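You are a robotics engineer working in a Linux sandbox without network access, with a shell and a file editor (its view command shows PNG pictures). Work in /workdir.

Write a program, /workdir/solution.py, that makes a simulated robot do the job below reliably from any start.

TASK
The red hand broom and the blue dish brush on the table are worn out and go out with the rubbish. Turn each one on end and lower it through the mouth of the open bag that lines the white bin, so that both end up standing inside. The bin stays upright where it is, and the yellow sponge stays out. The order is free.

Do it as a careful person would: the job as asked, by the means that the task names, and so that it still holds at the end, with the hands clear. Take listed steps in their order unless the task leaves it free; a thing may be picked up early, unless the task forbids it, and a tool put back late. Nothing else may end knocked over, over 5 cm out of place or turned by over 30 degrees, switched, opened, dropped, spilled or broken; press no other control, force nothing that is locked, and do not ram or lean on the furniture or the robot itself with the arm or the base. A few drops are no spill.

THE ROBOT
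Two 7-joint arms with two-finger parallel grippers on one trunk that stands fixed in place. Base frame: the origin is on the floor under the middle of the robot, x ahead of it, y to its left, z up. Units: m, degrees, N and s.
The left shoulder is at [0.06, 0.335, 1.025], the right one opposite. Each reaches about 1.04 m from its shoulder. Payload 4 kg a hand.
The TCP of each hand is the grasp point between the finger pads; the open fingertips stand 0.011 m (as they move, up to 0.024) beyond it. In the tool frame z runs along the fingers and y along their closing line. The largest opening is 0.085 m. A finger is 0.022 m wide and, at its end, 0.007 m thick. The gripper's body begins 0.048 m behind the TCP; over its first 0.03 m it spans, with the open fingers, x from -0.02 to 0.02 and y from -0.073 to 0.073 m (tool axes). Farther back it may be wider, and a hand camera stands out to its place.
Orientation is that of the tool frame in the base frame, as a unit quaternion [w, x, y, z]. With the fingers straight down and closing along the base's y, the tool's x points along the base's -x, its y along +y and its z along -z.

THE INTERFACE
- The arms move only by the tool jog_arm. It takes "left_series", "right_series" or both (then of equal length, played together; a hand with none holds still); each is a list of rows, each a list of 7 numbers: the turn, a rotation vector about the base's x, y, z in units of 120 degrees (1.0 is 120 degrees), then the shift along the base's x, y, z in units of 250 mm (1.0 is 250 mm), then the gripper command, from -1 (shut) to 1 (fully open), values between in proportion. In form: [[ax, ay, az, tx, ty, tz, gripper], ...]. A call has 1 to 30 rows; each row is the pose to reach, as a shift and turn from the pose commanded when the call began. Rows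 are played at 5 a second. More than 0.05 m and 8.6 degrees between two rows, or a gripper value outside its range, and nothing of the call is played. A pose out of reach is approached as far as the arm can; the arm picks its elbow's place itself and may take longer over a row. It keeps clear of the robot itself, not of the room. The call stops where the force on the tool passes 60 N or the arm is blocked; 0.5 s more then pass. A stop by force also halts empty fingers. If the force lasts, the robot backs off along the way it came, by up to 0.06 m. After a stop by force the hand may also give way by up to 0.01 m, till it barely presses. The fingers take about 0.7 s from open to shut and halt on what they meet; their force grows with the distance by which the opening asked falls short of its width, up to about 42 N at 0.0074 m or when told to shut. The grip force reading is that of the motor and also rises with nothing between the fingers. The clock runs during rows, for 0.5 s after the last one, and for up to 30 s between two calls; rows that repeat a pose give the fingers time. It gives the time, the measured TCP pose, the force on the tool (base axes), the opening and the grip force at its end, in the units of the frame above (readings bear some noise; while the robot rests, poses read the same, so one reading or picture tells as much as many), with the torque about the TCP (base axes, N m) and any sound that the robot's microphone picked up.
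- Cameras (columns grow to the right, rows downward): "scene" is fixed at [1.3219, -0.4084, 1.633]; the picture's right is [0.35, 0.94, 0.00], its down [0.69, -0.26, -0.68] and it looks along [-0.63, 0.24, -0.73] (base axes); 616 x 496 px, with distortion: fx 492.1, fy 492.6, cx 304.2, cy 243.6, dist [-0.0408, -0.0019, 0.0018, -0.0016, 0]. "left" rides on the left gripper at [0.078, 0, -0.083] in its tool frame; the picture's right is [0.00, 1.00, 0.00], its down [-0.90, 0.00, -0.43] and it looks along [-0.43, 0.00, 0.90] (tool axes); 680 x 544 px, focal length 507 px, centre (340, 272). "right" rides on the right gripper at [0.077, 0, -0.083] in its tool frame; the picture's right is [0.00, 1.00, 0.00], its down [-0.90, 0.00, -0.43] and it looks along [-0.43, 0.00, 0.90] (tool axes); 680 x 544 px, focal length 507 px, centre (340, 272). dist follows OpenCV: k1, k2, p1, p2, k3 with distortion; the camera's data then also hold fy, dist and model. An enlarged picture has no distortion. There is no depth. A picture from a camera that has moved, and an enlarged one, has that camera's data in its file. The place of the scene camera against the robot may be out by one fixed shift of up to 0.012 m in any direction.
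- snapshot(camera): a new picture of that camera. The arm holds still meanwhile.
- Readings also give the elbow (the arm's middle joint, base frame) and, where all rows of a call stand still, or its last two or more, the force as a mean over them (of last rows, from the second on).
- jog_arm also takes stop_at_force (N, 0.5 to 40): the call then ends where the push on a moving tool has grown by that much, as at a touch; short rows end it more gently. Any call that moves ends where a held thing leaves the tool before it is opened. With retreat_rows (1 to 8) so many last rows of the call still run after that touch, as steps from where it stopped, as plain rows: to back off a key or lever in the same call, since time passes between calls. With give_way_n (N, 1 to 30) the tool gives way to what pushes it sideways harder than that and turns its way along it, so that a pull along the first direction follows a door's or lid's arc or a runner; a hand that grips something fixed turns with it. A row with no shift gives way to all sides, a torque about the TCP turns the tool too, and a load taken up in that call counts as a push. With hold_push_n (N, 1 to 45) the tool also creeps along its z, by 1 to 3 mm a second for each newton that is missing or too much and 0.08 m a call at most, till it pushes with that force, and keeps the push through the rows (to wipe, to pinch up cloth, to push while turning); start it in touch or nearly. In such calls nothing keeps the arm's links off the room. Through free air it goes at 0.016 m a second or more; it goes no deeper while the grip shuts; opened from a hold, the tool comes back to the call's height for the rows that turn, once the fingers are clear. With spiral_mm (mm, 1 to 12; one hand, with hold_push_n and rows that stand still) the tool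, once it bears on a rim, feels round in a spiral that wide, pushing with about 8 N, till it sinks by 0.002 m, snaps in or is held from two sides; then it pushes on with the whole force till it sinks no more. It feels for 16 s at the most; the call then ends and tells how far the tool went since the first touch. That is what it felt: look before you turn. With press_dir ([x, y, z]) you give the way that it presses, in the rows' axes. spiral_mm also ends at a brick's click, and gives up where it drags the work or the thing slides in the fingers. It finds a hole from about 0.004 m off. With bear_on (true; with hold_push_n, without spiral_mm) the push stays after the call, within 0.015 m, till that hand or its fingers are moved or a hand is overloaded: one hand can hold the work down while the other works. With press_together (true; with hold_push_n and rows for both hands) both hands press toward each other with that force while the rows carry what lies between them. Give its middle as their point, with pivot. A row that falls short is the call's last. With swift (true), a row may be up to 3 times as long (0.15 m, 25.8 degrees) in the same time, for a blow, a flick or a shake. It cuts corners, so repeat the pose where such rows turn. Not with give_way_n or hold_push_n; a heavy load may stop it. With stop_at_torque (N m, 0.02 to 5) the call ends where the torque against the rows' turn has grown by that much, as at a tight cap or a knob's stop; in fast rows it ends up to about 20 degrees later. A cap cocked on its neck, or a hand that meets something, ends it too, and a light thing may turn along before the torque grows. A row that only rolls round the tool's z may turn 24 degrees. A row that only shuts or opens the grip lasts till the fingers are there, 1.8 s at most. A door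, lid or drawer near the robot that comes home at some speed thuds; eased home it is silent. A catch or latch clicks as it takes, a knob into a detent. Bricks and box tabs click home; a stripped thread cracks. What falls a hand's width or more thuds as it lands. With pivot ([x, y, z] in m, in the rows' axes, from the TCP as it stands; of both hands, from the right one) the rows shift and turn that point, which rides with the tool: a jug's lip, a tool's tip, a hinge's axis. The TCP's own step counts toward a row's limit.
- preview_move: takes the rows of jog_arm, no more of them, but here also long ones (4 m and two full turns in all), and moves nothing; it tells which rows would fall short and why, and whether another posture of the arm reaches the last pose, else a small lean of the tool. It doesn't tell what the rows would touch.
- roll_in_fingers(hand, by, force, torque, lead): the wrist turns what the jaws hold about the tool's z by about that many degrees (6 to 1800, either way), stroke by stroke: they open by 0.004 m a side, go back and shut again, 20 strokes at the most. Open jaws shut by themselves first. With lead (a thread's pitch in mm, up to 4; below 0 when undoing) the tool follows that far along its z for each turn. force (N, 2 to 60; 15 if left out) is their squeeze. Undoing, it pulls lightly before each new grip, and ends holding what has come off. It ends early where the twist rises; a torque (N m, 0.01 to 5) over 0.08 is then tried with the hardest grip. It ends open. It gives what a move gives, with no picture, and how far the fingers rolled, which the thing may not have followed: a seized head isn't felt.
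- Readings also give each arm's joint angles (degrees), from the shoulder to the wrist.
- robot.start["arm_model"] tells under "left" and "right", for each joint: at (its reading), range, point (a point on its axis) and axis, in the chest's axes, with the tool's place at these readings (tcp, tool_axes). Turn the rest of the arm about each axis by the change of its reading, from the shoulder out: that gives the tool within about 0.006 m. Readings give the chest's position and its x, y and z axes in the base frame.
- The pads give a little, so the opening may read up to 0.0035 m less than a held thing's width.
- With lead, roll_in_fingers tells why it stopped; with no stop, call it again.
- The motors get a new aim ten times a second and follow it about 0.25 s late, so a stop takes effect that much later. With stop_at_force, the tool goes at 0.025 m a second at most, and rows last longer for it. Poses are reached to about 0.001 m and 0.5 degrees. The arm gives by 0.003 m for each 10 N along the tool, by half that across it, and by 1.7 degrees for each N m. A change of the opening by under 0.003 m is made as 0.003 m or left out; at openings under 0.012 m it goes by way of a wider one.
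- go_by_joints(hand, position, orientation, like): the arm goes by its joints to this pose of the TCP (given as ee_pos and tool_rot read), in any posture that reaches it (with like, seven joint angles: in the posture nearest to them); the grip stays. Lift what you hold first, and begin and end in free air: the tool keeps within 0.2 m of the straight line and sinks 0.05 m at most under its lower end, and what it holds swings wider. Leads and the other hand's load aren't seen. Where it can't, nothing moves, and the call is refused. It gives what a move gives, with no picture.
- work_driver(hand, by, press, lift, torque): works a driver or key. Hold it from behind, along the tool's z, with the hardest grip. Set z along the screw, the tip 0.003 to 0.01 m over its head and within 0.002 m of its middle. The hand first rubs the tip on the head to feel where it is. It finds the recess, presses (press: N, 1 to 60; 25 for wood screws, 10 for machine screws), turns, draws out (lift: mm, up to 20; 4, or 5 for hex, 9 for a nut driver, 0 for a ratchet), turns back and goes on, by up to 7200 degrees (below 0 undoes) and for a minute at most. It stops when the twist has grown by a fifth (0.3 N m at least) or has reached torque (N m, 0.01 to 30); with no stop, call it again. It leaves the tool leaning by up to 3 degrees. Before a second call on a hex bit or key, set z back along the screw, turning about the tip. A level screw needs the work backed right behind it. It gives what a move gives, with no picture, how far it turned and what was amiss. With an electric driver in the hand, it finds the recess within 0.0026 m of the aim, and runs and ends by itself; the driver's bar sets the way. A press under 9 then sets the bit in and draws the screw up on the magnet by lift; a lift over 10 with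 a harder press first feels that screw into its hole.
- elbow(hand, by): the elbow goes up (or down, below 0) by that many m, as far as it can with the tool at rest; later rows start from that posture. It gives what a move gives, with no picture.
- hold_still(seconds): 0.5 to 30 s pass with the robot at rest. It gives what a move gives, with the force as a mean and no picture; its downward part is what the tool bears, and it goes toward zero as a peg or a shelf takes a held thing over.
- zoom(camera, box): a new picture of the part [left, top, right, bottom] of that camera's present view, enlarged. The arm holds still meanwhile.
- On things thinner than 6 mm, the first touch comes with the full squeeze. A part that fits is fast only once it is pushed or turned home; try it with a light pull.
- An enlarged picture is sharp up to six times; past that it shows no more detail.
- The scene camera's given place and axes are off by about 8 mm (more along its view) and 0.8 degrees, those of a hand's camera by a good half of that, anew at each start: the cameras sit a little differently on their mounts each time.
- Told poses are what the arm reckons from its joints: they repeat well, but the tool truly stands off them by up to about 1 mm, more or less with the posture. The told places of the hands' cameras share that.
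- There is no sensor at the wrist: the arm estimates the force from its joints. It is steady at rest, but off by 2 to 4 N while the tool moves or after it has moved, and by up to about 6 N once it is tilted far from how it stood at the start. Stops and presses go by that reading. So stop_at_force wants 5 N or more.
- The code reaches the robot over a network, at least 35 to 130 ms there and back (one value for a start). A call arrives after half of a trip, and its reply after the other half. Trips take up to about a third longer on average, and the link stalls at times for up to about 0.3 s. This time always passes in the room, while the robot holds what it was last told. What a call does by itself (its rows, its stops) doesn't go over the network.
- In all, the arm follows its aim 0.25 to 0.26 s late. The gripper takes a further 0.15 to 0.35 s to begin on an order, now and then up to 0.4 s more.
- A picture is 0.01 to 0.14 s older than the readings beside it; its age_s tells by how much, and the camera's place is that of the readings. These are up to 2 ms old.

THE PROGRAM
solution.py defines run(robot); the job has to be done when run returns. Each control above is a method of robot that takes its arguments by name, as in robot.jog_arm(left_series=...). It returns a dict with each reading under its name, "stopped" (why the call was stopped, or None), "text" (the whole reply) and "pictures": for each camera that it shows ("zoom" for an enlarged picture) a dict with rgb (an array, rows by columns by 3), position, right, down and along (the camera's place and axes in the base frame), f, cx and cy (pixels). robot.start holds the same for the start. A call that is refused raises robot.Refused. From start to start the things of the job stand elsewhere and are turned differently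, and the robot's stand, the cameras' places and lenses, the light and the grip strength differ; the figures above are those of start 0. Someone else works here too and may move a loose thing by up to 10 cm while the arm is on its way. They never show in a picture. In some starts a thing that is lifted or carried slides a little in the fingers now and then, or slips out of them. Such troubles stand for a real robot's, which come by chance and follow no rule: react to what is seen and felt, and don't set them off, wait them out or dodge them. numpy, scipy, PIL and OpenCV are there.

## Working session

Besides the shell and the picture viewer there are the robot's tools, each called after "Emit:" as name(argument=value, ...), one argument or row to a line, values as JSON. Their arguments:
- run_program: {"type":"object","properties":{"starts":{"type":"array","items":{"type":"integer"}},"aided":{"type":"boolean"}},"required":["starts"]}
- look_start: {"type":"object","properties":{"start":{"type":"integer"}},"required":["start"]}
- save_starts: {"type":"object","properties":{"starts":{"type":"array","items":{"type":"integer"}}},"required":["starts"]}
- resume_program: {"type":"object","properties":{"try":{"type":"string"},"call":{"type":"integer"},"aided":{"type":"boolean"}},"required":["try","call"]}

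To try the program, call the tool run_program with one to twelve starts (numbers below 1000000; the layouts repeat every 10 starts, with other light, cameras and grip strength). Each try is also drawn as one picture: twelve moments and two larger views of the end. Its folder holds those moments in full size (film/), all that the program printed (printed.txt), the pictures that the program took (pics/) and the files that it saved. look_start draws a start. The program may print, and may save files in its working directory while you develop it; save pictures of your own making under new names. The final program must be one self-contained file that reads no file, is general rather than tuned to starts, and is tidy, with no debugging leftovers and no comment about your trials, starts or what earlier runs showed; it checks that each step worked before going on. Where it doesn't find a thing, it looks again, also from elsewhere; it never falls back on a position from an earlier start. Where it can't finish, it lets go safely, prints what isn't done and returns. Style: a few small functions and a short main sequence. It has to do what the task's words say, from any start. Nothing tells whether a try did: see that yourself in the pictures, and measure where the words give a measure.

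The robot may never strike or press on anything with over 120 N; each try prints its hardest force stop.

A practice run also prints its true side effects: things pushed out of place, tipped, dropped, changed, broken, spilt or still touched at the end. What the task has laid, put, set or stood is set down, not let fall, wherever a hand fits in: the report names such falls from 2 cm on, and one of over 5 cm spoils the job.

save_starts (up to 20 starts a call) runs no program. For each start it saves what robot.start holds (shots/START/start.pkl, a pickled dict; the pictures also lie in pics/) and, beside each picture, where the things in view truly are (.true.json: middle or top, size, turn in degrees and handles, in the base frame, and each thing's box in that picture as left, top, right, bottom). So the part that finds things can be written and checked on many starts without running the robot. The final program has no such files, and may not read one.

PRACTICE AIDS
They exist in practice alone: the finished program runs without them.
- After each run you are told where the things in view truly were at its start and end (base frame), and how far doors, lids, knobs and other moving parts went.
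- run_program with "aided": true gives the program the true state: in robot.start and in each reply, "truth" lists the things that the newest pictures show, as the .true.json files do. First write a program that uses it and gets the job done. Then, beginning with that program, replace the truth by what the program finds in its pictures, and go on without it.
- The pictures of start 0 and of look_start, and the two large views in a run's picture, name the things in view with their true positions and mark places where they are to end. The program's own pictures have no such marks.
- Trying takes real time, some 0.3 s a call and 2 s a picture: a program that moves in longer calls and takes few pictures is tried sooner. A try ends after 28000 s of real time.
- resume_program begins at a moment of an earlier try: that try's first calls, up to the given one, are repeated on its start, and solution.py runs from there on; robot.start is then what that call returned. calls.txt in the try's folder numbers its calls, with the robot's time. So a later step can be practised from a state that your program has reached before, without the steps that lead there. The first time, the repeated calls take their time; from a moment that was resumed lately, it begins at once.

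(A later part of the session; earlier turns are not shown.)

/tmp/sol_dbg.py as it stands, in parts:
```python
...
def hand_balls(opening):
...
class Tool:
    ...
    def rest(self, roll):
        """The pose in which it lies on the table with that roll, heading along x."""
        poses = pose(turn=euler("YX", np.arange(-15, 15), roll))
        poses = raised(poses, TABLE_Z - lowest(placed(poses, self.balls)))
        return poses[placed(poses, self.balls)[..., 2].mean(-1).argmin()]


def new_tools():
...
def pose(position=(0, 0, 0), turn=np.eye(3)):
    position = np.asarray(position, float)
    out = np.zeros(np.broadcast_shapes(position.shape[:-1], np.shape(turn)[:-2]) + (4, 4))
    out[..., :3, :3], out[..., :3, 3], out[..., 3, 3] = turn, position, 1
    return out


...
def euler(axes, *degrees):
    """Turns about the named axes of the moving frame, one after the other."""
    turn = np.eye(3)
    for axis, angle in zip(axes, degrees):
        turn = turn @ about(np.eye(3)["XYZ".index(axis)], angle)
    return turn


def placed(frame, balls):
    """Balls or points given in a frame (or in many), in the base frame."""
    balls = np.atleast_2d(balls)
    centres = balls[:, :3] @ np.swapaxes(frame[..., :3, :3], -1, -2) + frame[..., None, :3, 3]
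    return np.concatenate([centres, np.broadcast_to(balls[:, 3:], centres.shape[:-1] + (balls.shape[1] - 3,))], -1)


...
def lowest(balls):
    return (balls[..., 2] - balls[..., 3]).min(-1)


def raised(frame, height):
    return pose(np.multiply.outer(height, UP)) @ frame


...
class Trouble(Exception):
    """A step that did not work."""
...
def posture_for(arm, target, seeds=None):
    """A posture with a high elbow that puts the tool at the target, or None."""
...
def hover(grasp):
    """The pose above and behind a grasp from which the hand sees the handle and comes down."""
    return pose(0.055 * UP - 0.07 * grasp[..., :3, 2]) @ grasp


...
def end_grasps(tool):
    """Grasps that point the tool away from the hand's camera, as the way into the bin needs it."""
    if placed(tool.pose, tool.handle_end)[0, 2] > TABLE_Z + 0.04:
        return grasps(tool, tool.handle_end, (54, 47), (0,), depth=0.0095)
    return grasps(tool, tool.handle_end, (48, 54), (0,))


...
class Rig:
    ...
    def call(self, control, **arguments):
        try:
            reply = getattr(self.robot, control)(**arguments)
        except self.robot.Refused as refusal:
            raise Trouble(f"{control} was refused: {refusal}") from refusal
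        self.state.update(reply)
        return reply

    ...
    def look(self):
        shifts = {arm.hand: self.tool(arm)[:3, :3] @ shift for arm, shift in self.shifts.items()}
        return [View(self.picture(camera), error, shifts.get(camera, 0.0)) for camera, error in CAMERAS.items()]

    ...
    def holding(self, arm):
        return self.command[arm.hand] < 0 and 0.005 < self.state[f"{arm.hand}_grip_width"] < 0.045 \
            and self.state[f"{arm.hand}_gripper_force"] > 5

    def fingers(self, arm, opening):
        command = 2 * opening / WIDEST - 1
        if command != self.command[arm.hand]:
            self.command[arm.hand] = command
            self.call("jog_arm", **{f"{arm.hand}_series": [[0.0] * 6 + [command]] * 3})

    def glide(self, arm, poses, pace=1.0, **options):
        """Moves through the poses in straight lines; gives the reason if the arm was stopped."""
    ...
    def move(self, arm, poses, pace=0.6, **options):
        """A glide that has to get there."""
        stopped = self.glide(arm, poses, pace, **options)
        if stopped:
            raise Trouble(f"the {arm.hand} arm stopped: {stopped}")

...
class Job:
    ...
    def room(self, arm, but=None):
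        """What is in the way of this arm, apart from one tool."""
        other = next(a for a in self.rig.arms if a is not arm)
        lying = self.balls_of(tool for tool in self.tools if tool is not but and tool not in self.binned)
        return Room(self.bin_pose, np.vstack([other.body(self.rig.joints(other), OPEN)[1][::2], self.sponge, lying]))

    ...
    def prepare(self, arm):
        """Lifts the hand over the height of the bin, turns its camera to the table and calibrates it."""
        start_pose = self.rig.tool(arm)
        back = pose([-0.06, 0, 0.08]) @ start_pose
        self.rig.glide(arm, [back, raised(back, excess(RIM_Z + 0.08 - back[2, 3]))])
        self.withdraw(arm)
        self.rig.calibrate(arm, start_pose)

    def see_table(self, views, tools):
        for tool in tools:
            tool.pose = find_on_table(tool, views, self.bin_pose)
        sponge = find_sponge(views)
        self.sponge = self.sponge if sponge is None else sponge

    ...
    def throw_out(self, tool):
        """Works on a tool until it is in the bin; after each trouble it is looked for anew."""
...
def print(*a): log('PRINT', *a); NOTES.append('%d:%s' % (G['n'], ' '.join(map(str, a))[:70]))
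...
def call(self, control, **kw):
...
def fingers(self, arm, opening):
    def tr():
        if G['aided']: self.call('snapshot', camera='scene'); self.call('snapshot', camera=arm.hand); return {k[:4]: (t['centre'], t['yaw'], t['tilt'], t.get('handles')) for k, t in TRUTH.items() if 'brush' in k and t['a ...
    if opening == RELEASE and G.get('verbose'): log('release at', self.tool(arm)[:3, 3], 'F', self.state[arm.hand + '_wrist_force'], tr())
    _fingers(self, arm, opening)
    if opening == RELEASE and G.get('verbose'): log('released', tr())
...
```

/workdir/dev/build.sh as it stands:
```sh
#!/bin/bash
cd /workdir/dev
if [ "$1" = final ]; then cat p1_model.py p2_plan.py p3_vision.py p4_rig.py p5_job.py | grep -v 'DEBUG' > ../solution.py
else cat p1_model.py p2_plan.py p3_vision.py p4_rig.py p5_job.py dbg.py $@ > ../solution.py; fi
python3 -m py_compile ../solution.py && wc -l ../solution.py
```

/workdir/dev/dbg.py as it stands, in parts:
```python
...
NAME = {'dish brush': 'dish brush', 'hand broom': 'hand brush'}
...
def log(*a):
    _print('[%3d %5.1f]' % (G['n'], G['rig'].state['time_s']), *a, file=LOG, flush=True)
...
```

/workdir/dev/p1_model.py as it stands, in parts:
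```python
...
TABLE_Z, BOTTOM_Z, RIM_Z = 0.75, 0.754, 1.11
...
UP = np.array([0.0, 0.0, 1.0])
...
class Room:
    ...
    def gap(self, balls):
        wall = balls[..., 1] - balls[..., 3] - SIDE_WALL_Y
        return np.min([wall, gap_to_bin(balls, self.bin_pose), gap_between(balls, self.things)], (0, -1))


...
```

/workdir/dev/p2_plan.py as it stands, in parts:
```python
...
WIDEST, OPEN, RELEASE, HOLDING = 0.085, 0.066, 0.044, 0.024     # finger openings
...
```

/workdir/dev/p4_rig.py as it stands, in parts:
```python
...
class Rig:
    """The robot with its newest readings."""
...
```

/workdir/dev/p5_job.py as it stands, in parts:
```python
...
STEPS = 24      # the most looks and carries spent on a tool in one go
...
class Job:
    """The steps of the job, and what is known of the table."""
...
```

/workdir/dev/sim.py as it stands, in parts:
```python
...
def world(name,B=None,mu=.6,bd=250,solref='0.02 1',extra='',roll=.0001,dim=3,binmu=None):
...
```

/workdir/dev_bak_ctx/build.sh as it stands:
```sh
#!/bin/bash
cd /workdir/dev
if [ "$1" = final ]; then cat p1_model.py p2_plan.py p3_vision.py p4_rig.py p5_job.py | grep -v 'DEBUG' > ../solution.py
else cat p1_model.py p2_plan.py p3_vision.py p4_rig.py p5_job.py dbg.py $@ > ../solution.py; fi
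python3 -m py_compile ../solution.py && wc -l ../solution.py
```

Emit:
resume_program(
  try="029_start9",
  call=77,
  aided=true,
)

```text
start 9: the program ran to its end; ended at 138 s after 24 calls; force stops 0; side effects: dish brush on the floor; picture: runs/033_start9/film.png
truly, at the start (base frame, m): hand brush middle [0.77, 0.186, 0.789], turned 116.0 degrees; dish brush middle [0.634, -0.408, 0.77], turned 31.0 degrees; rubbish bin middle [0.663, -0.079, 0.93], turned 176.0 degrees
truly, at the end (base frame, m): hand brush middle [0.77, 0.186, 0.789], turned 116.0 degrees; rubbish bin middle [0.663, -0.079, 0.93], turned 176.0 degrees
135.7 [('hand', [0.77, 0.186, 0.789], 116.0, 0)] None [('hand', [0.77, 0.186, 0.789], 116.0, 0)] None [('hand', [0.77, 0.186, 0.789], 116.0, 0)] None [('hand', [0.77, 0.186, 0.789], 116.0, 0)] None [('hand', [0.77, 0.186, 0.789], 116.0, 0)] None [('hand', [0.77, 0.186, 0.789], 116.0, 0)] None [('hand', [0.77, 0.186, 0.789], 116.0, 0)] None [('hand', [0.77, 0.186, 0.789], 116.0, 0)] None [('hand', [0.77, 0.186, 0.789], 116.0, 0)] None [('hand', [0.77, 0.186, 0.789], 116.0, 0)] None [('hand', [0.77, 0.186, 0.789], 116.0, 0)] None [('hand', [0.77, 0.186, 0.789], 116.0, 0)] None [('hand', [0.77, 0.186, 0.789], 116.0, 0)] None [('hand', [0.77, 0.186, 0.789], 116.0, 0)] None [('hand', [0.77, 0.186, 0.789], 116.0, 0)] None [('hand', [0.77, 0.186, 0.789], 116.0, 0)] None [('hand', [0.77, 0.186, 0.789], 116.0, 0)] None [('hand', [0.77, 0.186, 0.789], 116.0, 0)] None [('hand', [0.77, 0.186, 0.789], 116.0, 0)] None [('hand', [0.77, 0.186, 0.789], 116.0, 0)] None [('hand', [0.77, 0.186, 0.789], 116.0, 0)] None [('hand', [0.77, 0.186, 0.789], 116.0, 0)] None [('hand', [0.77, 0.186, 0.789], 116.0, 0)] None [('hand',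 [0.77, 0.186, 0.789], 116.0, 0)] None [('hand', [0.77, 0.186, 0.789], 116.0, 0)]
```

```bash
cd /workdir/dev; cat > x_fall.py <<'E'


# ======== practice only: how does a tool fall when it slips?
FALLS = []
def truth_of(rig, tool, rep=None):
    for cam in ('scene', 'left', 'right'):
        rep = rep or rig.call('snapshot', camera=cam)
        t = [t for t in rep.get('truth', []) if t['name'] == NAME[tool.name] and 'handles' in t]
        if t: return np.array(t[0]['centre']), np.array(t[0]['handles'][0])
        rep = None
    return np.full(3, np.nan), np.full(3, np.nan)
_call3 = Rig.call
def call3(self, control, **kw):
    arm = G.get('arm'); o = arm and self.tool(arm)
    rep = _call3(self, control, **kw)
    if 'held thing left' in (rep.get('stopped') or '') and G.get('held') is not None:
        tool = G['tool']; rows = np.array(kw[arm.hand + '_series']); k = int(rep['stopped'].split()[3]) - 1
        P = [pose(o[:3, 3] + 0.25 * r[3:6], Rotation.from_rotvec(120 * r[:3], degrees=True).as_matrix() @ o[:3, :3]) for r in np.vstack([np.zeros((4, 7)), rows])[k:k + 5]]
        c1, h1 = truth_of(self, tool, rep); _call3(self, 'hold_still', seconds=2); c2, h2 = truth_of(self, tool)
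        H = P[2]; T = H @ G['held']; v = (P[2] @ G['held'] - P[1] @ G['held'])[:3, 3] * 5
        FALLS.append(dict(tool=tool.name, P=P, stop=self.tool(arm), held=G['held'], c1=c1, h1=h1, c2=c2, h2=h2, label=G.get('label'), bin=G['job'].bin_pose)); pickle.dump(FALLS, open('falls.pkl', 'wb'))
        f = T[:3, 0] * [1, 1, 0]; f /= np.linalg.norm(f); s = np.cross(UP, f); loc = lambda d: np.round([d @ f * 100, d @ s * 100]).astype(int)
        log('FALL', tool.name[:4], G.get('label'), 'tcp %.0f' % (1000 * np.linalg.inv(G['held'])[0, 3]), 'at', T[:3, 3].round(2), 'down %.0f' % -np.degrees(np.arcsin(T[2, 0])), 'ytilt %.0f' % np.degrees(np.arcsin(H[2, 1])), 'v', loc(v), 'first', loc(c1 - T[:3, 3]), 'last', loc(c2 - T[:3, 3]), 'z %.2f' % c2[2], 'turn %.0f' % np.degrees(np.arctan2((c2 - h2) @ s, (c2 - h2) @ f)))
    return rep
Rig.call = call3
_see_load = Job.see_load
def see_load(self, arm, tool, held, views=None):
    G.update(arm=arm, tool=tool, job=self); G['held'] = _see_load(self, arm, tool, held, views); return G['held']
Job.see_load = see_load
def stand_in_bin(self, arm, tool, held):
    rig = self.rig; G['label'] = 'test'
    try:
        down = SR.choice(DOWNS); h = SR.uniform(0.2, 0.36); side = np.sign(tool.pose[1, 3] - self.bin_pose[1, 3])
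        for heading in (SR.uniform(-50, -20) * side, 0, 30 * side):
            T = pose([0.84, side * max(0.3, side * self.bin_pose[1, 3] + 0.36), TABLE_Z + h + 0.1 * np.sin(np.radians(down))], euler('ZY', heading, down))
            q = posture_for(arm, T @ np.linalg.inv(held))
            if q is not None: break
        else: raise Trouble('no test posture')
        target = T @ np.linalg.inv(held); here = rig.tool(arm)
        up = pose([here[0, 3] * .3 + .7 * target[0, 3], here[1, 3], target[2, 3]], here[:3, :3])
        if self.room(arm, tool).gap(np.vstack([placed(up @ held, tool.balls), placed(up, hand_balls(0.03))])) < 0.02: up = raised(here, 0.2)
        rig.move(arm, [up, target] + [raised(target, 0.04), target] * 3, 0.45)
    finally: G['label'] = 'other'
Job.stand_in_bin = stand_in_bin
Job.takers = lambda self, tool: [self.rig.arms[int(tool.pose[1, 3] < self.bin_pose[1, 3])]]
SR = np.random.default_rng(); DOWNS = (0, 0, 45, 80); STEPS = 30
def _run(robot):
    job = Job(robot)
    for arm in job.rig.arms: job.prepare(arm)
    for tool in job.tools[::-1]: job.throw_out(tool)
E
./build.sh x_fall.py
```

```text
1206 ../solution.py
```

Emit:
run_program(
  starts=[0,13],
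  aided=true,
)

```text
start 0: the program ran to its end; ended at 1807 s after 1067 calls; force stops 0; side effects: none; picture: runs/034_start0/film.png
truly, at the start (base frame, m): hand brush middle [0.679, 0.07, 0.789], turned 58.0 degrees; dish brush middle [0.7, -0.542, 0.77], turned -34.0 degrees; rubbish bin middle [0.75, -0.261, 0.93], turned 88.0 degrees
truly, at the end (base frame, m): hand brush middle [0.759, 0.355, 0.768], turned 7.0 degrees; dish brush middle [0.755, -0.506, 0.77], turned -6.0 degrees; rubbish bin middle [0.75, -0.261, 0.93], turned 88.0 degrees; sponge middle [0.928, -0.309, 0.766], turned 80.0 degrees
27:the hand broom is not in the hand | 93:the left arm stopped: stopped in row 3 (left hand): the held thing lef | 127:the left arm stopped: stopped in row 20 (left hand): the held thing le | 174:the left arm stopped: fell short by 0.014 m and 18 degrees | 204:the hand broom is not in the hand | 282:the left arm stopped: fell short by 0.010 m and 26 degrees | 316:the left arm stopped: stopped in row 8 (left hand): the held thing lef | 346:the hand broom is not in the hand | 376:the hand broom is not in the hand | 419:no test posture | 457:the left arm stopped: stopped in row 9 (left hand): the held thing lef | 489:the hand broom is not in the hand | 526:the left arm stopped: stopped in row 7 (left hand): the held thing lef | 571:no test posture | 596:the right arm stopped: stopped in row 5 (right hand): the held thing l | 631:no test posture | 697:no test posture | 731:no test posture | 752:the dish brush is not in the hand | 786:no test posture | 820:no test posture | 885:no test posture | 934:the dish brush is not in the hand | 990:the right arm stopped: stopped in row 20 (right hand): the held thing  | 1000:!! MOVED sponge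 [0.925, -0.35, 0.766] [0.928, -0.31, 0.766] 80.0 0 | 1013:the dish brush is not in the hand | 1041:the right arm stopped: stopped in row 7 (right hand): the held thing l | 1067:the right arm stopped: stopped in row 9 (right hand): the held thing l

start 13: the program ran to its end; ended at 1056 s after 674 calls; force stops 0; side effects: hand brush on the floor; picture: runs/034_start13/film.png
truly, at the start (base frame, m): hand brush middle [0.741, 0.443, 0.789], turned -30.0 degrees; dish brush middle [0.731, -0.364, 0.77], turned -5.0 degrees; rubbish bin middle [0.715, 0.143, 0.93], turned -180.0 degrees
truly, at the end (base frame, m): dish brush middle [0.758, -0.167, 0.77], turned -1.0 degrees; rubbish bin middle [0.715, 0.143, 0.93], turned -180.0 degrees; sponge middle [0.989, -0.348, 0.766], turned 99.0 degrees
43:no test posture | 70:the left arm stopped: stopped in row 11 (left hand): the held thing le | 110:the hand broom was not found | 179:the right arm stopped: fell short by 0.027 m and 6 degrees | 214:no test posture | 243:the right arm stopped: stopped in row 11 (right hand): the held thing  | 310:no test posture | 335:the right arm stopped: stopped in row 6 (right hand): the held thing l | 380:no test posture | 412:the dish brush is not in the hand | 447:the right arm stopped: stopped in row 20 (right hand): the held thing  | 510:the dish brush is not in the hand | 540:the dish brush is not in the hand | 570:the dish brush is not in the hand | 638:the right arm stopped: stopped in row 20 (right hand): the held thing  | 648:!! MOVED sponge [0.975, -0.35, 0.766] [0.989, -0.348, 0.766] 99.0 0
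```

```bash
cd /workdir/runs; grep -h FALL 034*/log.txt | cut -c17-170
```

```text
 hand None tcp -105 at [0.68 0.07 0.84] down -1 ytilt -11 v [0 0] first [-2  0] last [-2  0] z 0.77 turn -14
 hand other tcp -106 at [0.73 0.07 1.06] down -1 ytilt -12 v [7 3] first [0 3] last [0 3] z 0.77 turn -29
 hand test tcp -106 at [0.82 0.16 0.99] down -13 ytilt 28 v [2 2] first [1 8] last [1 8] z 0.77 turn -24
 hand other tcp -106 at [0.8  0.24 0.82] down -0 ytilt -1 v [0 0] first [-1  2] last [-1  2] z 0.77 turn -18
 hand test tcp -106 at [0.81 0.28 0.96] down -0 ytilt -1 v [ 2 -1] first [-1  2] last [-1  2] z 0.77 turn -18
 hand other tcp -106 at [0.8  0.3  0.82] down -0 ytilt -0 v [0 0] first [-1  2] last [-1  2] z 0.77 turn -19
 hand other tcp -106 at [0.78 0.32 0.82] down -0 ytilt -0 v [0 0] first [0 1] last [0 1] z 0.77 turn -13
 hand other tcp -106 at [0.75 0.31 0.99] down 8 ytilt 45 v [-7  3] first [-1 12] last [-1 12] z 0.78 turn -2
 hand other tcp -107 at [0.75 0.42 0.83] down 3 ytilt -0 v [0 0] first [0 0] last [0 0] z 0.78 turn -0
 hand other tcp -107 at [0.78 0.41 1.04] down 18 ytilt -20 v [-6 -6] first [-1 -7] last [-1 -7] z 0.77 turn -8
L dish test tcp -97 at [ 0.7  -0.54  0.91] down 0 ytilt 1 v [0 0] first [-4  0] last [-4  0] z 0.77 turn -5
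L dish other tcp -97 at [ 0.67 -0.51  0.82] down -0 ytilt 0 v [0 0] first [-1 -1] last [-1 -1] z 0.77 turn -4
L dish other tcp -97 at [ 0.75 -0.49  0.82] down 0 ytilt 1 v [0 0] first [0 1] last [0 1] z 0.77 turn 8
L dish test tcp -97 at [ 0.83 -0.59  1.05] down 0 ytilt -0 v [ 2 -9] first [-1 16] last [-1 17] z 0.77 turn 22
LL dish other tcp -97 at [ 0.81 -0.42  0.81] down -0 ytilt 1 v [0 0] first [0 0] last [0 0] z 0.77 turn 0
LL dish other tcp -97 at [ 0.72 -0.53  0.85] down 8 ytilt -0 v [-12  -5] first [1 0] last [1 0] z 0.77 turn -9
LL dish test tcp -97 at [ 0.77 -0.53  0.97] down 0 ytilt 1 v [3 0] first [-1  2] last [-1  2] z 0.77 turn 0
 hand test tcp -106 at [0.79 0.44 1.03] down 0 ytilt -0 v [2 1] first [-16  27] last [-21  48] z 0.03 turn 113
 dish other tcp -97 at [ 0.76 -0.22  0.93] down 18 ytilt -5 v [1 2] first [-4  1] last [-4  1] z 0.77 turn 3
 dish test tcp -97 at [ 0.76 -0.22  0.92] down 0 ytilt 0 v [ 4 -1] first [-7  6] last [-7  6] z 0.77 turn 25
 dish other tcp -96 at [ 0.66 -0.18  0.84] down -13 ytilt 0 v [0 0] first [-2  4] last [-1  4] z 0.76 turn -79
 dish test tcp -98 at [ 0.78 -0.18  0.99] down -6 ytilt -16 v [ 2 -2] first [  2 -12] last [  3 -13] z 0.76 turn 0
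 dish other tcp -97 at [ 0.76 -0.28  0.82] down -0 ytilt 0 v [0 0] first [ 0 -4] last [ 0 -4] z 0.77 turn -5
 dish other tcp -96 at [ 0.75 -0.32  0.8 ] down -4 ytilt -0 v [0 0] first [ 0 -1] last [ 0 -1] z 0.77 turn -0
 dish other tcp -96 at [ 0.74 -0.32  0.84] down -10 ytilt -0 v [0 0] first [0 1] last [0 1] z 0.76 turn 4
L dish test tcp -96 at [ 0.81 -0.33  1.13] down -1 ytilt 3 v [1 0] first [ 0 17] last [ 0 17] z 0.77 turn 1
```

```bash
cd /workdir; cat > solution.py <<'E'
def run(robot):
    def grip(o):
        r = robot.jog_arm(right_series=[[0.0] * 6 + [2 * o / 0.085 - 1]] * 3)
        t = [(t['centre'][2], t['tilt']) for t in robot.snapshot(camera='right')['truth'] if 'hand b' in t['name']]
        print(round(o, 4), r['right_grip_width'], r['right_gripper_force'], t, r['stopped'], end=' | ')
    for o in (0, .013, .016, 0, .017, 0, .018, 0, .019, 0, .020, 0, .021, 0, .022): grip(o)
E
```

```text
(no output)
```

Emit:
resume_program(
  try="029_start0",
  call=74,
  aided=true,
)

```text
start 0: the program ran to its end; ended at 151 s after 30 calls; force stops 0; side effects: none; picture: runs/035_start0/film.png
truly, at the start (base frame, m): hand brush middle [0.679, 0.07, 0.789], turned 58.0 degrees; dish brush middle [0.7, -0.542, 0.77], turned -34.0 degrees; rubbish bin middle [0.75, -0.261, 0.93], turned 88.0 degrees
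truly, at the end (base frame, m): hand brush middle [0.698, 0.048, 0.768], turned 69.0 degrees; dish brush middle [0.8, -0.264, 0.82], turned 106.0 degrees; rubbish bin middle [0.75, -0.261, 0.93], turned 87.0 degrees
0 0.0216 41.7 [(0.877, 1)] None | 0.013 0.0216 41.8 [(0.876, 1)] None | 0.016 0.0216 26.0 [(0.876, 1)] None | 0 0.0216 41.3 [(0.876, 1)] None | 0.017 0.0216 21.9 [(0.877, 1)] None | 0 0.0216 40.8 [(0.876, 1)] None | 0.018 0.0216 22.2 [(0.876, 1)] None | 0 0.0216 41.0 [(0.876, 1)] None | 0.019 0.0216 21.6 [(0.875, 1)] None | 0 0.0216 40.6 [(0.875, 1)] None | 0.02 0.0221 20.9 [(0.837, 22)] None | 0 0.0221 40.7 [(0.837, 22)] None | 0.021 0.0212 0.0 [(0.768, 90)] None | 0 0.0 31.3 [(0.768, 90)] None | 0.022 0.0221 0.1 [(0.768, 90)] None |
```

```bash
cd /workdir/dev; python3 - <<'E'
s=open('x_fall.py').read()
a=s.index('def see_load('); b=s.index('Job.takers')
s=s[:a]+'''def see_load(self, arm, tool, held, views=None):
    rig = self.rig; G.update(arm=arm, tool=tool, job=self, held=held)
    if not rig.holding(arm): raise Trouble('empty')
    if rig.command[arm.hand] == -1 and G.get('fresh'):
        G['fresh'] = False; G['label'] = 'light' if SR.random() < 0.65 else 'firm'
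        if G['label'] == 'light': rig.fingers(arm, rig.state[arm.hand + '_grip_width'] - 0.0045)
        if G['end']:
            try:
                top = raised(rig.tool(arm), SR.uniform(0.26, 0.34))
                rig.glide(arm, [top] + [raised(top, 0.04), top] * 5, 1.0)
                if rig.holding(arm): log('KEPT', G['label'], tool.name, rig.state[arm.hand + '_gripper_force'], truth_of(rig, tool)[0] - (rig.tool(arm) @ held)[:3, 3]); rig.glide(arm, [raised(top, -0.2)]); held = _see_load(self, arm, tool, held)
                if rig.holding(arm): rig.glide(arm, [raised(rig.tool(arm), TABLE_Z + 0.02 - lowest(placed(rig.tool(arm) @ held, tool.balls)))]); rig.glide(arm, [raised(rig.tool(arm), -0.03)], stop_at_force=6)
            finally: rig.fingers(arm, OPEN); rig.glide(arm, [hover(rig.tool(arm))])
            raise Again()
    return _see_load(self, arm, tool, held, views)
class Again(Exception): pass
Job.see_load = see_load
_carry = Job.carry
def carry(self, tool, arm, grasp, q, *new):
    G.update(fresh=True, end=not new)
    try: _carry(self, tool, arm, grasp, q, *new)
    except Again: self.see_table(self.rig.look(), [tool])
Job.carry = carry
def print(*a): log('PRINT', *a)
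'''+s[b:]
open('x_fall.py','w').write(s)
E
./build.sh x_fall.py
```

```text
1212 ../solution.py
```

Emit:
run_program(
  starts=[0,13,8],
  aided=true,
)

```text
start 0: the program ran to its end; ended at 457 s after 305 calls; force stops 0; side effects: dish brush on the floor; hand brush on the floor; picture: runs/036_start0/film.png
truly, at the start (base frame, m): hand brush middle [0.679, 0.07, 0.789], turned 58.0 degrees; dish brush middle [0.7, -0.542, 0.77], turned -34.0 degrees; rubbish bin middle [0.75, -0.261, 0.93], turned 88.0 degrees
truly, at the end (base frame, m): hand brush middle [0.463, 0.097, 0.03], turned -95.0 degrees; rubbish bin top [0.75, -0.261, 0.754], turned 88.0 degrees; rubbish bin middle [0.75, -0.261, 0.93], turned 88.0 degrees

start 13: the program ran to its end; ended at 1454 s after 1046 calls; force stops 0; side effects: none; picture: runs/036_start13/film.png
truly, at the start (base frame, m): hand brush middle [0.741, 0.443, 0.789], turned -30.0 degrees; dish brush middle [0.731, -0.364, 0.77], turned -5.0 degrees; rubbish bin middle [0.715, 0.143, 0.93], turned -180.0 degrees
truly, at the end (base frame, m): hand brush middle [0.669, 0.504, 0.78], turned -7.0 degrees; dish brush middle [0.631, -0.335, 0.763], turned -8.0 degrees

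start 8: the program ran to its end; ended at 1540 s after 903 calls; force stops 0; side effects: dish brush on the floor; hand brush on the floor; hand brush was dropped, not set down; picture: runs/036_start8/film.png
truly, at the start (base frame, m): hand brush middle [0.726, 0.385, 0.789], turned -30.0 degrees; dish brush middle [0.752, -0.209, 0.77], turned -164.0 degrees; rubbish bin middle [0.793, 0.034, 0.93], turned 3.0 degrees
truly, at the end (base frame, m): hand brush middle [0.537, 0.509, 0.14], turned -176.0 degrees; dish brush middle [0.307, 0.061, 0.012], turned 123.0 degrees; sponge middle [0.978, -0.248, 0.766], turned 86.0 degrees
```

```bash
cd /workdir/runs; for f in 036*/log.txt; do echo $f; grep -h 'FALL' $f | sed 's/.*FALL //; s/tcp //' | awk '{print}' | sort -k1,2 -s; grep -h KEPT $f | sed 's/.*KEPT //' | head -8; done
```

```text
036_start0/log.txt
dish firm -96 at [ 0.58 -0.4   0.91] down -7 ytilt -1 v [0 0] first [ -2 -17] last [ 15 -34] z 0.01 turn 95
dish light -97 at [ 0.7  -0.54  1.08] down -0 ytilt 1 v [0 0] first [-4  4] last [-5  2] z 0.76 turn -8
dish light -96 at [ 0.67 -0.49  0.84] down -4 ytilt -0 v [0 0] first [0 0] last [0 0] z 0.76 turn -3
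dish light 16 at [ 0.67 -0.48  0.8 ] down -6 ytilt 0 v [0 0] first [-1 -2] last [-1 -3] z 0.76 turn 1
dish light -96 at [ 0.65 -0.49  0.95] down -6 ytilt -0 v [0 0] first [-2  0] last [-2  0] z 0.84 turn -1
dish light -96 at [ 0.65 -0.43  0.84] down -6 ytilt -0 v [0 0] first [-1 -2] last [-1 -2] z 0.77 turn -1
dish light -96 at [ 0.63 -0.45  0.95] down -4 ytilt 0 v [0 0] first [-7 -1] last [-7 -1] z 0.76 turn -0
hand light -106 at [0.68 0.07 1.05] down 0 ytilt -12 v [0 0] first [-26  11] last [-10  20] z 0.03 turn -153
light dish brush 19.5 [-0.    -0.004 -0.013]
light dish brush 16.1 [-0.    -0.006 -0.015]
firm dish brush 42.3 [-0.005 -0.006 -0.012]
firm dish brush 41.8 [-0.004 -0.006 -0.005]
036_start13/log.txt
dish light -97 at [ 0.73 -0.36  0.89] down 0 ytilt 0 v [0 0] first [-1  1] last [-1  1] z 0.77 turn -1
dish light -97 at [ 0.69 -0.35  0.88] down -0 ytilt 0 v [0 0] first [0 0] last [0 0] z 0.77 turn -2
hand firm -107 at [0.71 0.43 0.86] down 3 ytilt 0 v [0 0] first [0 0] last [0 0] z 0.78 turn 1
hand firm -107 at [0.71 0.45 0.86] down 3 ytilt -0 v [0 0] first [0 0] last [0 0] z 0.78 turn 0
hand firm -107 at [0.7  0.48 0.93] down 3 ytilt 0 v [0 0] first [-1  0] last [-1  0] z 0.78 turn 4
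hand firm -107 at [0.66 0.51 0.86] down 3 ytilt -0 v [0 0] first [ 1 -1] last [ 1 -1] z 0.78 turn 0
hand light -107 at [0.72 0.41 0.93] down 3 ytilt -0 v [0 0] first [-2  0] last [-2  0] z 0.78 turn -2
hand light -107 at [0.71 0.46 0.86] down 3 ytilt -0 v [0 0] first [0 0] last [0 0] z 0.78 turn -0
hand light -107 at [0.72 0.47 0.85] down 3 ytilt 0 v [0 0] first [0 0] last [0 0] z 0.78 turn 0
hand light -107 at [0.71 0.48 0.9 ] down 3 ytilt 0 v [0 0] first [-1  0] last [-1  0] z 0.78 turn 0
light hand broom 23.4 [-0.004  0.002 -0.022]
light hand broom 21.8 [-0.032  0.022 -0.104]
light hand broom 19.9 [-0.033  0.021 -0.105]
light hand broom 21.6 [-0.031  0.02  -0.102]
light hand broom 21.2 [-0.033  0.017 -0.104]
light hand broom 22.2 [-0.021  0.011 -0.093]
firm hand broom 36.6 [ 0.001 -0.003 -0.001]
firm hand broom 36.3 [ 0.003 -0.004 -0.001]
036_start8/log.txt
dish firm -96 at [ 0.75 -0.18  1.02] down -6 ytilt 0 v [0 0] first [0 4] last [0 4] z 0.76 turn -15
dish light 15 at [ 0.74 -0.28  0.86] down -4 ytilt 1 v [-2 -1] first [-3 10] last [-3 10] z 0.76 turn 24
dish light -96 at [ 0.74 -0.14  0.88] down -6 ytilt 0 v [0 0] first [-2  1] last [-2  1] z 0.76 turn -1
hand firm -107 at [0.62 0.5  0.85] down 3 ytilt -0 v [0 0] first [1 0] last [1 0] z 0.78 turn 0
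hand firm -107 at [0.61 0.5  0.86] down 4 ytilt -0 v [0 0] first [0 0] last [0 0] z 0.78 turn -2
hand light -106 at [0.72 0.39 0.95] down -0 ytilt 0 v [0 0] first [0 1] last [0 1] z 0.85 turn 4
hand light -106 at [0.73 0.4  0.94] down 0 ytilt 1 v [0 0] first [-1  1] last [-1  1] z 0.85 turn -9
hand light -107 at [0.65 0.48 0.82] down 3 ytilt -1 v [0 0] first [2 0] last [2 0] z 0.78 turn -0
hand light -107 at [0.62 0.5  0.89] down 3 ytilt -1 v [0 0] first [-1  0] last [-1  0] z 0.78 turn -0
hand light -107 at [0.6  0.52 0.82] down 4 ytilt -0 v [0 0] first [ 0 -1] last [ 0 -1] z 0.77 turn -0
light hand broom 9.4 [-0.032  0.022 -0.07 ]
light hand broom 17.2 [-0.05   0.036 -0.092]
light hand broom 18.8 [-0.031  0.003 -0.11 ]
firm hand broom 31.1 [ 0.006 -0.002 -0.039]
firm hand broom 30.8 [ 0.005 -0.003 -0.014]
light hand broom 19.2 [-0.025  0.    -0.09 ]
light hand broom 18.2 [-0.039 -0.001 -0.113]
firm hand broom 30.7 [ 0.005 -0.002 -0.029]
```

```bash
cd /workdir/runs; cat > /workdir/dev/rels.py <<'E'
import glob,re,sys,numpy as np
for f in sorted(glob.glob('/workdir/runs/'+sys.argv[1]+'/log.txt')):
    L=open(f).read().split('\n')
    for i,l in enumerate(L):
        if 'release at' not in l or '{' not in l: continue
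        try:
            a=eval(l[l.index('{'):]); b=eval(L[i+1][L[i+1].index('{'):]); n=[x for x in L[:i] if ' table ' in x][-1]; k='dish' if 'dish' in n else 'hand'
            B=[x for x in L[:i] if '] bin ' in x][0]; bx,by,yaw=map(float,re.search(r'\[([^\]]*)\] clar',B).group(1).split()); e=re.search(r'err \[([^\]]*)\]',B)
            if e: ex,ey=map(float,e.group(1).split()); bx-=ex/1000; by-=ey/1000
            end=eval(re.search(r'END (\{.*\})',[x for x in L if 'END' in x][0]).group(1)); z=[v for kk,v in end.items() if kk.startswith(k)][0]
            c,s=np.cos(np.radians(yaw)),np.sin(np.radians(yaw)); R=np.array([[c,s],[-s,c]])
            def st(c,h):
                c,h=np.array(c),np.array(h[0]); ax=h-c+0; ax/=np.linalg.norm(ax); foot=c-ax*.11
                return 'c%s top%s ln %2.0f'%((1000*R@(c[:2]-(bx,by))).round().astype(int),(1000*R@(h[:2]-(bx,by))).round().astype(int),np.degrees(np.arccos(ax[2])))
            if k==sys.argv[2]: print(f[14:-8].replace('start',''),st(a[k][0],a[k][3]),'y%.0f t%.0f'%a[k][1:3],'>',st(b[k][0],b[k][3]),'y%.0f t%.0f'%b[k][1:3],'>',st(z[0],z[2]),'z %.3f'%z[0][2])
        except Exception as e: pass
E
python3 /workdir/dev/rels.py '*' dish; cat /workdir/dev/sim.py
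```

```text
023_0 c[ 61 -26] top[ 72 -37] ln 14 y-144 t81 > c[ 78 -38] top[ 98 -55] ln 24 y-137 t71 > c[ 78 -38] top[ 98 -55] ln 24 z 0.877
023_1 c[ 37 -25] top[ 50 -35] ln 15 y-131 t81 > c[ 64 -43] top[ 91 -62] ln 30 y-126 t66 > c[ 64 -43] top[ 91 -62] ln 30 z 0.873
023_2 c[-51  -9] top[-60 -20] ln 12 y-127 t84 > c[-38 -25] top[-37 -27] ln  2 y-66 t97 > c[  0 -31] top[ 57 -52] ln 67 z 0.810
023_4 c[ 59 -20] top[ 75 -33] ln 18 y-107 t78 > c[ 68 -47] top[ 93 -63] ln 27 y-110 t77 > c[ 68 -47] top[ 92 -63] ln 26 z 0.873
023_5 c[-63 -17] top[-77 -30] ln 16 y-141 t80 > c[-75 -37] top[-94 -58] ln 26 y-136 t70 > c[-75 -37] top[-94 -58] ln 26 z 0.875
023_7 c[ 19 -33] top[ 32 -41] ln 14 y-124 t82 > c[ 57 -25] top[ 87 -36] ln 29 y-99 t75 > c[ 57 -25] top[ 87 -36] ln 29 z 0.872
028_1 c[ 23 -39] top[ 31 -35] ln  8 y-60 t104 > c[ 4 -2] top[59 29] ln 72 y-59 t162 > c[ 5 -2] top[59 29] ln 71 z 0.796
028_2 c[-57 -33] top[-67 -28] ln 10 y151 t106 > c[-7 -9] top[-59  27] ln 76 y146 t97 > c[-7 -9] top[-59  27] ln 76 z 0.802
029_0 c[ 60 -24] top[ 71 -34] ln 13 y-146 t83 > c[ 47 -37] top[ 43 -34] ln  4 y116 t95 > c[  2 -50] top[-55 -65] ln 64 z 0.820
029_1 c[ 20 -28] top[ 35 -37] ln 16 y-119 t80 > c[ 55 -30] top[ 87 -40] ln 31 y-102 t67 > c[ 55 -30] top[ 87 -40] ln 31 z 0.872
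029_13 c[-23  33] top[-32  42] ln 11 y-30 t104 > c[-61  43] top[-90  60] ln 31 y-25 t123 > c[-61  43] top[-90  60] ln 31 z 0.858
029_7 c[-17 -37] top[ -1 -46] ln 16 y-117 t80 > c[ 33 -49] top[ 75 -62] ln 42 y-105 t55 > c[ 33 -49] top[ 75 -62] ln 42 z 0.862
029_8 c[57 17] top[68 28] ln 14 y-126 t82 > c[88 54] top[103  67] ln 17 y-121 t107 > c[88 54] top[103  67] ln 17 z 0.868
from fits import *
import mujoco
def geoms(name,bristle_density):
    cap=lambda a,b,r:'<geom type="capsule" fromto="%g %g %g %g %g %g" size="%g" density="900"/>'%(*a,*b,r)
    if name=='dish':
        k=[(-.116,0,-.011),(-.05,0,-.004),(0,0,.006),(.05,0,.014),(.09,0,.012)]
        return ''.join(cap(a,b,r) for a,b,r in zip(k,k[1:],(.0095,.009,.007,.007)))+'<geom type="cylinder" pos=".1 0 .012" size=".022 .0072" density="900"/><geom type="cylinder" pos=".1 0 -.0075" size=".025 .012" density="%g"/>'%bristle_density
    return cap((-.131,0,.028),(-.01,0,.021),.0105)+'<geom type="box" pos=".06 0 .015" size=".081 .017 .008" density="900"/><geom type="box" pos=".062 0 -.016" size=".078 .018 .023" density="%g"/>'%bristle_density
def world(name,B=None,mu=.6,bd=250,solref='0.02 1',extra='',roll=.0001,dim=3,binmu=None):
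    walls=''
    if B is not None:
        a=np.degrees(np.arctan(.028/.356)); w=''
        for h,l,rot in ((.117,.096,0),(.117,.096,180),(.082,.131,90),(.082,.131,270)):
            w+='<body euler="0 0 %d"><geom type="box" pos="%g 0 .18" euler="0 %g 0" size=".004 %g .18"/></body>'%(rot,h+.004,a,l)
        for sx,sy in product((1,-1),repeat=2):
            w+='<body pos="%g %g 0" euler="0 0 %g"><geom type="box" pos=".004 0 .18" euler="0 %g 0" size=".004 .018 .18"/></body>'%(sx*(.117-.011),sy*(.082-.011),np.degrees(np.arctan2(sy,sx)),a*1.41)
        walls='<body pos="%g %g .75" euler="0 0 %g"><geom type="box" pos="0 0 -.006" size=".105 .07 .01"/>%s</body>'%(*place_of(B),w)
    if binmu: walls=walls.replace('<geom ','<geom priority="1" friction="%g .005 .0001" '%binmu)
    x='<mujoco><option timestep=".002" cone="elliptic" impratio="5"/><default><geom friction="%g .005 %g" solref="%s" condim="%d"/></default><worldbody><geom type="plane" pos="0 0 .75" size="3 3 .1"/>%s%s<body><freejoint/>%s</body></worldbody></mujoco>'%(mu,roll,solref,dim,walls,extra,geoms(name,bd))
    m=mujoco.MjModel.from_xml_string(x); return m,mujoco.MjData(m)
def drop(md,P,v=np.zeros(6),T=3):
    m,d=md; mujoco.mj_resetData(m,d); d.qpos[:3]=P[:3,3]; d.qpos[3:]=np.roll(Rotation.from_matrix(P[:3,:3]).as_quat(),1); d.qvel[:]=v
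    mujoco.mj_step(m,d,int(T/.002)); return pose(d.qpos[:3].copy(),Rotation.from_quat(np.roll(d.qpos[3:],-1)).as_matrix())
if __name__=='__main__':
  R=np.random.default_rng(0)
  for name in('dish','broom'):
   for bd in (100,300,900):
    for sr in('0.02 1','0.004 1'):
      md=world(name,bd=bd,solref=sr); E=np.array([drop(md,pose([0,0,.75+.35],Rotation.random(rng=R).as_matrix())) for _ in range(40)])
      t=np.degrees(np.arccos(E[:,2,2])); u,c=np.unique((t/6).round()*6,return_counts=True)
      print(name,bd,sr,'com',md[0].body_ipos[-1],'scatter %.3f'%np.sqrt((E[:,:2,3]**2).mean()),[(int(a),int(b),round(float(E[np.abs(t-a)<=3,2,3].mean()),3)) for a,b in zip(u,c)])
```

```bash
cd /workdir/dev; cat t_route.py; cat > sim2.py <<'E'
from sim import *
def world2(name,B=None,extra='',mu=.6,solref='0.012 0.55'):
    m,d=world(name,B,mu=mu,solref=solref,extra=extra,binmu=.25); return m,d
def slip(md,P,hand,R,v=np.zeros(3),T=2.):
    """P tool pose, hand pose. Either falls at once or swings about the closing line first."""
    m,d=md; mujoco.mj_resetData(m,d); b=m.nbody-1; mass=m.body_mass[b]
    d.qpos[:3]=P[:3,3]; d.qpos[3:]=np.roll(Rotation.from_matrix(P[:3,:3]).as_quat(),1); d.qvel[:3]=v
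    tau=R.uniform(.05,.3) if R.random()<.35 else 0
    pts=[hand[:3,3]+s*.03*hand[:3,1] for s in(1,-1)]; loc=[P[:3,:3].T@(p-P[:3,3]) for p in pts]; prev=None
    for k in range(int(tau/.002)):
        mujoco.mj_forward(m,d); Rm=d.xmat[b].reshape(3,3); F=np.zeros(6); cur=[d.xpos[b]+Rm@l for l in loc]
        for i,(p,c) in enumerate(zip(pts,cur)):
            vel=(c-prev[i])/.002 if prev else v; f=mass*(3000*(p+v*k*.002-c)-12*(vel-v)); F[:3]+=f; F[3:]+=np.cross(c-d.xipos[b],f)
        prev=cur; d.xfrc_applied[b]=F; mujoco.mj_step(m,d)
    d.xfrc_applied[:]=0; mujoco.mj_forward(m,d)
    g=-UP+hand[2,1]*hand[:3,1]; g/=np.linalg.norm(g); j=mass*(R.uniform(0,.25)*g+.04*R.standard_normal(3))/.002
    d.xfrc_applied[b]=np.r_[j,np.cross(hand[:3,3]-d.xipos[b],j)]; mujoco.mj_step(m,d); d.xfrc_applied[:]=0
    mujoco.mj_step(m,d,int(T/.002)); return pose(d.qpos[:3].copy(),Rotation.from_quat(np.roll(d.qpos[3:],-1)).as_matrix())
def held_of(tool):
    tool.pose=tool.rest(0); return np.linalg.inv(end_grasps(tool)[0])@tool.pose
if __name__=='__main__':
  R=np.random.default_rng(0)
  for tool,name in zip(new_tools(),('dish','broom')):
    md=world2(name); H=held_of(tool)
    for down in (0,25,45,65,80,90):
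      s=''
      for h in (.03,.1,.2,.36):
        D=[]
        for _ in range(70):
            P=pose(turn=euler('YX',down,R.uniform(-25,25))); P=raised(P,TABLE_Z+h-lowest(placed(P,tool.balls))); D.append(slip(md,P,P@np.linalg.inv(H),R)[:2,3]*100)
        D=np.array(D); s+=' | back %3.0f+-%2.0f (%2.0f) side %2.0f (%2.0f)'%(-D[:,0].mean(),D[:,0].std(),np.percentile(-D[:,0],95),D[:,1].std(),np.percentile(abs(D[:,1]),95))
      print(name[:4],'%2d'%down,s)
E
export OMP_NUM_THREADS=1 OPENBLAS_NUM_THREADS=1; time python3 sim2.py
```

```text
from sim import *
from multiprocessing import Pool
def draw(img,arm,path,tool,held,B):
    F=arm.reach(path)[0]; S=330
    top=lambda p:(int(230-p[1]*S),int(290-(p[0]-.35)*S)); side=lambda p:(int(470+(p[0]-.45)*S),int(290-(p[2]-.7)*S))
    cv2.rectangle(img,top((.57,.65)),top((1.15,-.65)),(120,120,120)); cv2.line(img,side((.57,0,.75)),side((1.1,0,.75)),(120,120,120)); cv2.line(img,side((.57,0,1.11)),side((1.1,0,1.11)),(60,60,120))
    for p in placed(B,rim_line(0)): cv2.circle(img,top(p),1,(255,255,255))
    for i,f in enumerate(F[::2]):
        e=placed(f@held,[(-.13,0,0),(.13,0,0)]); c=(255,10*i,0)
        for pr in (top,side): cv2.line(img,pr(e[0]),pr(e[1]),c,1); cv2.circle(img,pr(e[1]),3,c,-1)
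CASES=((0,0,1,None),(0,1,1,None),(1,0,1,None),(3,1,0,None),(8,0,1,(.69,-.29,63)),(9,0,1,None),(6,0,1,None),(4,1,0,(.66,.43,0)))
def setup(case):
    i,k,h,tp=case; st,v=look(i); arm=Arm(HANDS[h],st); x,y,yaw=LAY[i][0]; B=pose([x,y,0],euler('Z',yaw)); tool=new_tools()[k]; x,y,yaw=tp or LAY[i][2-k]
    tool.pose=pose([x,y,(.77,.789)[k]],euler('Z',yaw)); room=Room(B,sponge(i)); g,q=plan_end_grasp(arm,tool,room); held=np.linalg.inv(g)@tool.pose
    q0=posture_for(arm,raised(g,LIFT),[q]); q1=plan_insertion(arm,tool,held,B,np.zeros((0,4)))[0][0]; return arm,tool,held,B,room,q0,q1
def outcome(E,B,tool):
    c=E[:3,3]
    if beyond_lining(c,B)<0 and c[2]<1.05: return 'in' if c[2]>.845 else 'flat'
    if c[2]>1: return 'rim'
    if c[0]<.58 or abs(c[1])>.66: return 'floor'
    if c[2]>.81: return 'lean'
    return 'far' if c[0]>.92 else 'ok'
def drops(arm,path,tool,held,B,n=200,seed=0):
    R=np.random.default_rng(seed); F=arm.reach(path)[0]; dt=np.array([max(d/.04,a/8)/5 for d,a in (apart(a,b) for a,b in zip(F,F[1:]))])+1e-6
    W=[world('dish' if tool.name[0]=='d' else 'broom',B,bd=400,solref=sr,mu=mu,binmu=.2) for sr,mu in(('0.02 1',.6),('0.006 1',.6),('0.006 .5',.8))]; out=[]
    for j in range(n):
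        k=R.choice(len(dt),p=dt/dt.sum()); P=F[k]@held; v=((F[k+1]@held)[:3,3]-P[:3,3])/dt[k]
        out.append(drop(W[j%3],P@pose(turn=Rotation.from_rotvec(R.normal(size=3)*.08).as_matrix()),np.r_[v,R.normal(size=3)*.5],T=2))
    return out,dt.sum()
def one(case):
    arm,tool,held,B,room,q0,q1=setup(case); load=placed(held,tool.balls); t=time.time()
    qs=None
    path=plan_route(arm,q0,q1,room,load) if qs is None else np.vstack([plan_route(arm,q0,qs,room,load),plan_route(arm,qs,q1,room,load)[1:]]); t=time.time()-t
    E,T=drops(arm,path,tool,held,B); o=[outcome(e,B,tool) for e in E]
    img=np.zeros((300,690,3),np.uint8); draw(img,arm,path,tool,held,B)
    return img,(t,T,o),[(case[0],case[1],e) for e in E]
if __name__=='__main__':
    R=Pool(2).map(one,CASES,1); O=sum([r[1][2] for r in R],[]); print('t %.1f dur %.1f'%tuple(np.mean([r[1][:2] for r in R],0)),{k:round(100*O.count(k)/len(O),1) for k in sorted(set(O))},[round(100*np.mean([x not in('ok','in') for x in r[1][2]])) for r in R]); tile([r[0] for r in R],2); pickle.dump(sum([r[2] for r in R],[]),open('/tmp/landings.pkl','wb'))
dish  0  | back  -0+- 0 ( 1) side  1 ( 4) | back  -0+- 3 ( 4) side  3 ( 7) | back   5+-11 (26) side  4 ( 8) | back   5+-18 (45) side  7 (14)
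dish 25  | back   2+- 1 ( 4) side  2 ( 3) | back   4+- 6 (17) side  4 ( 8) | back   8+-10 (29) side  6 (12) | back   9+-14 (35) side  8 (14)
dish 45  | back   6+- 2 (10) side  3 ( 7) | back   7+- 5 (17) side  6 (11) | back   7+- 6 (20) side  6 (12) | back   8+- 8 (24) side  8 (16)
dish 65  | back   8+- 5 (13) side  8 (14) | back   7+- 5 (14) side  8 (14) | back   7+- 5 (15) side  8 (14) | back   7+- 6 (15) side  9 (15)
dish 80  | back  -0+- 9 (14) side 11 (15) | back   2+- 8 (12) side 11 (15) | back   1+- 8 (11) side 12 (16) | back   2+- 9 (16) side 12 (18)
dish 90  | back  -5+- 7 ( 6) side 12 (15) | back  -5+- 7 ( 7) side 12 (15) | back  -3+- 9 (11) side 11 (15) | back  -0+- 9 (15) side 13 (18)
broo  0  | back  -0+- 1 ( 1) side  3 ( 6) | back  -0+- 3 ( 6) side  4 ( 8) | back   1+-13 (32) side  5 (10) | back   2+-20 (42) side  8 (14)
broo 25  | back   2+- 2 ( 5) side  4 ( 8) | back   4+-10 (23) side  6 (15) | back   6+-12 (28) side  7 (18) | back   4+-17 (42) side  7 (14)
broo 45  | back   7+- 3 (12) side  6 (11) | back   9+- 8 (22) side  7 (17) | back   6+- 7 (18) side  7 (12) | back   7+-11 (25) side 10 (17)
broo 65  | back   3+-11 (14) side  9 (16) | back   2+-12 (15) side  9 (18) | back   4+-12 (18) side  9 (17) | back   7+-12 (23) side 12 (22)
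broo 80  | back -17+- 6 (-1) side  7 (14) | back -12+- 9 ( 7) side 10 (17) | back  -8+-10 (11) side 12 (18) | back  -4+-13 (18) side 13 (21)
broo 90  | back  -8+- 9 ( 1) side  7 (16) | back -12+- 8 ( 1) side 10 (16) | back -11+- 8 ( 6) side 12 (19) | back  -9+-10 (13) side 13 (19)
real	0m24.546s
user	0m24.397s
sys	0m0.061s
```

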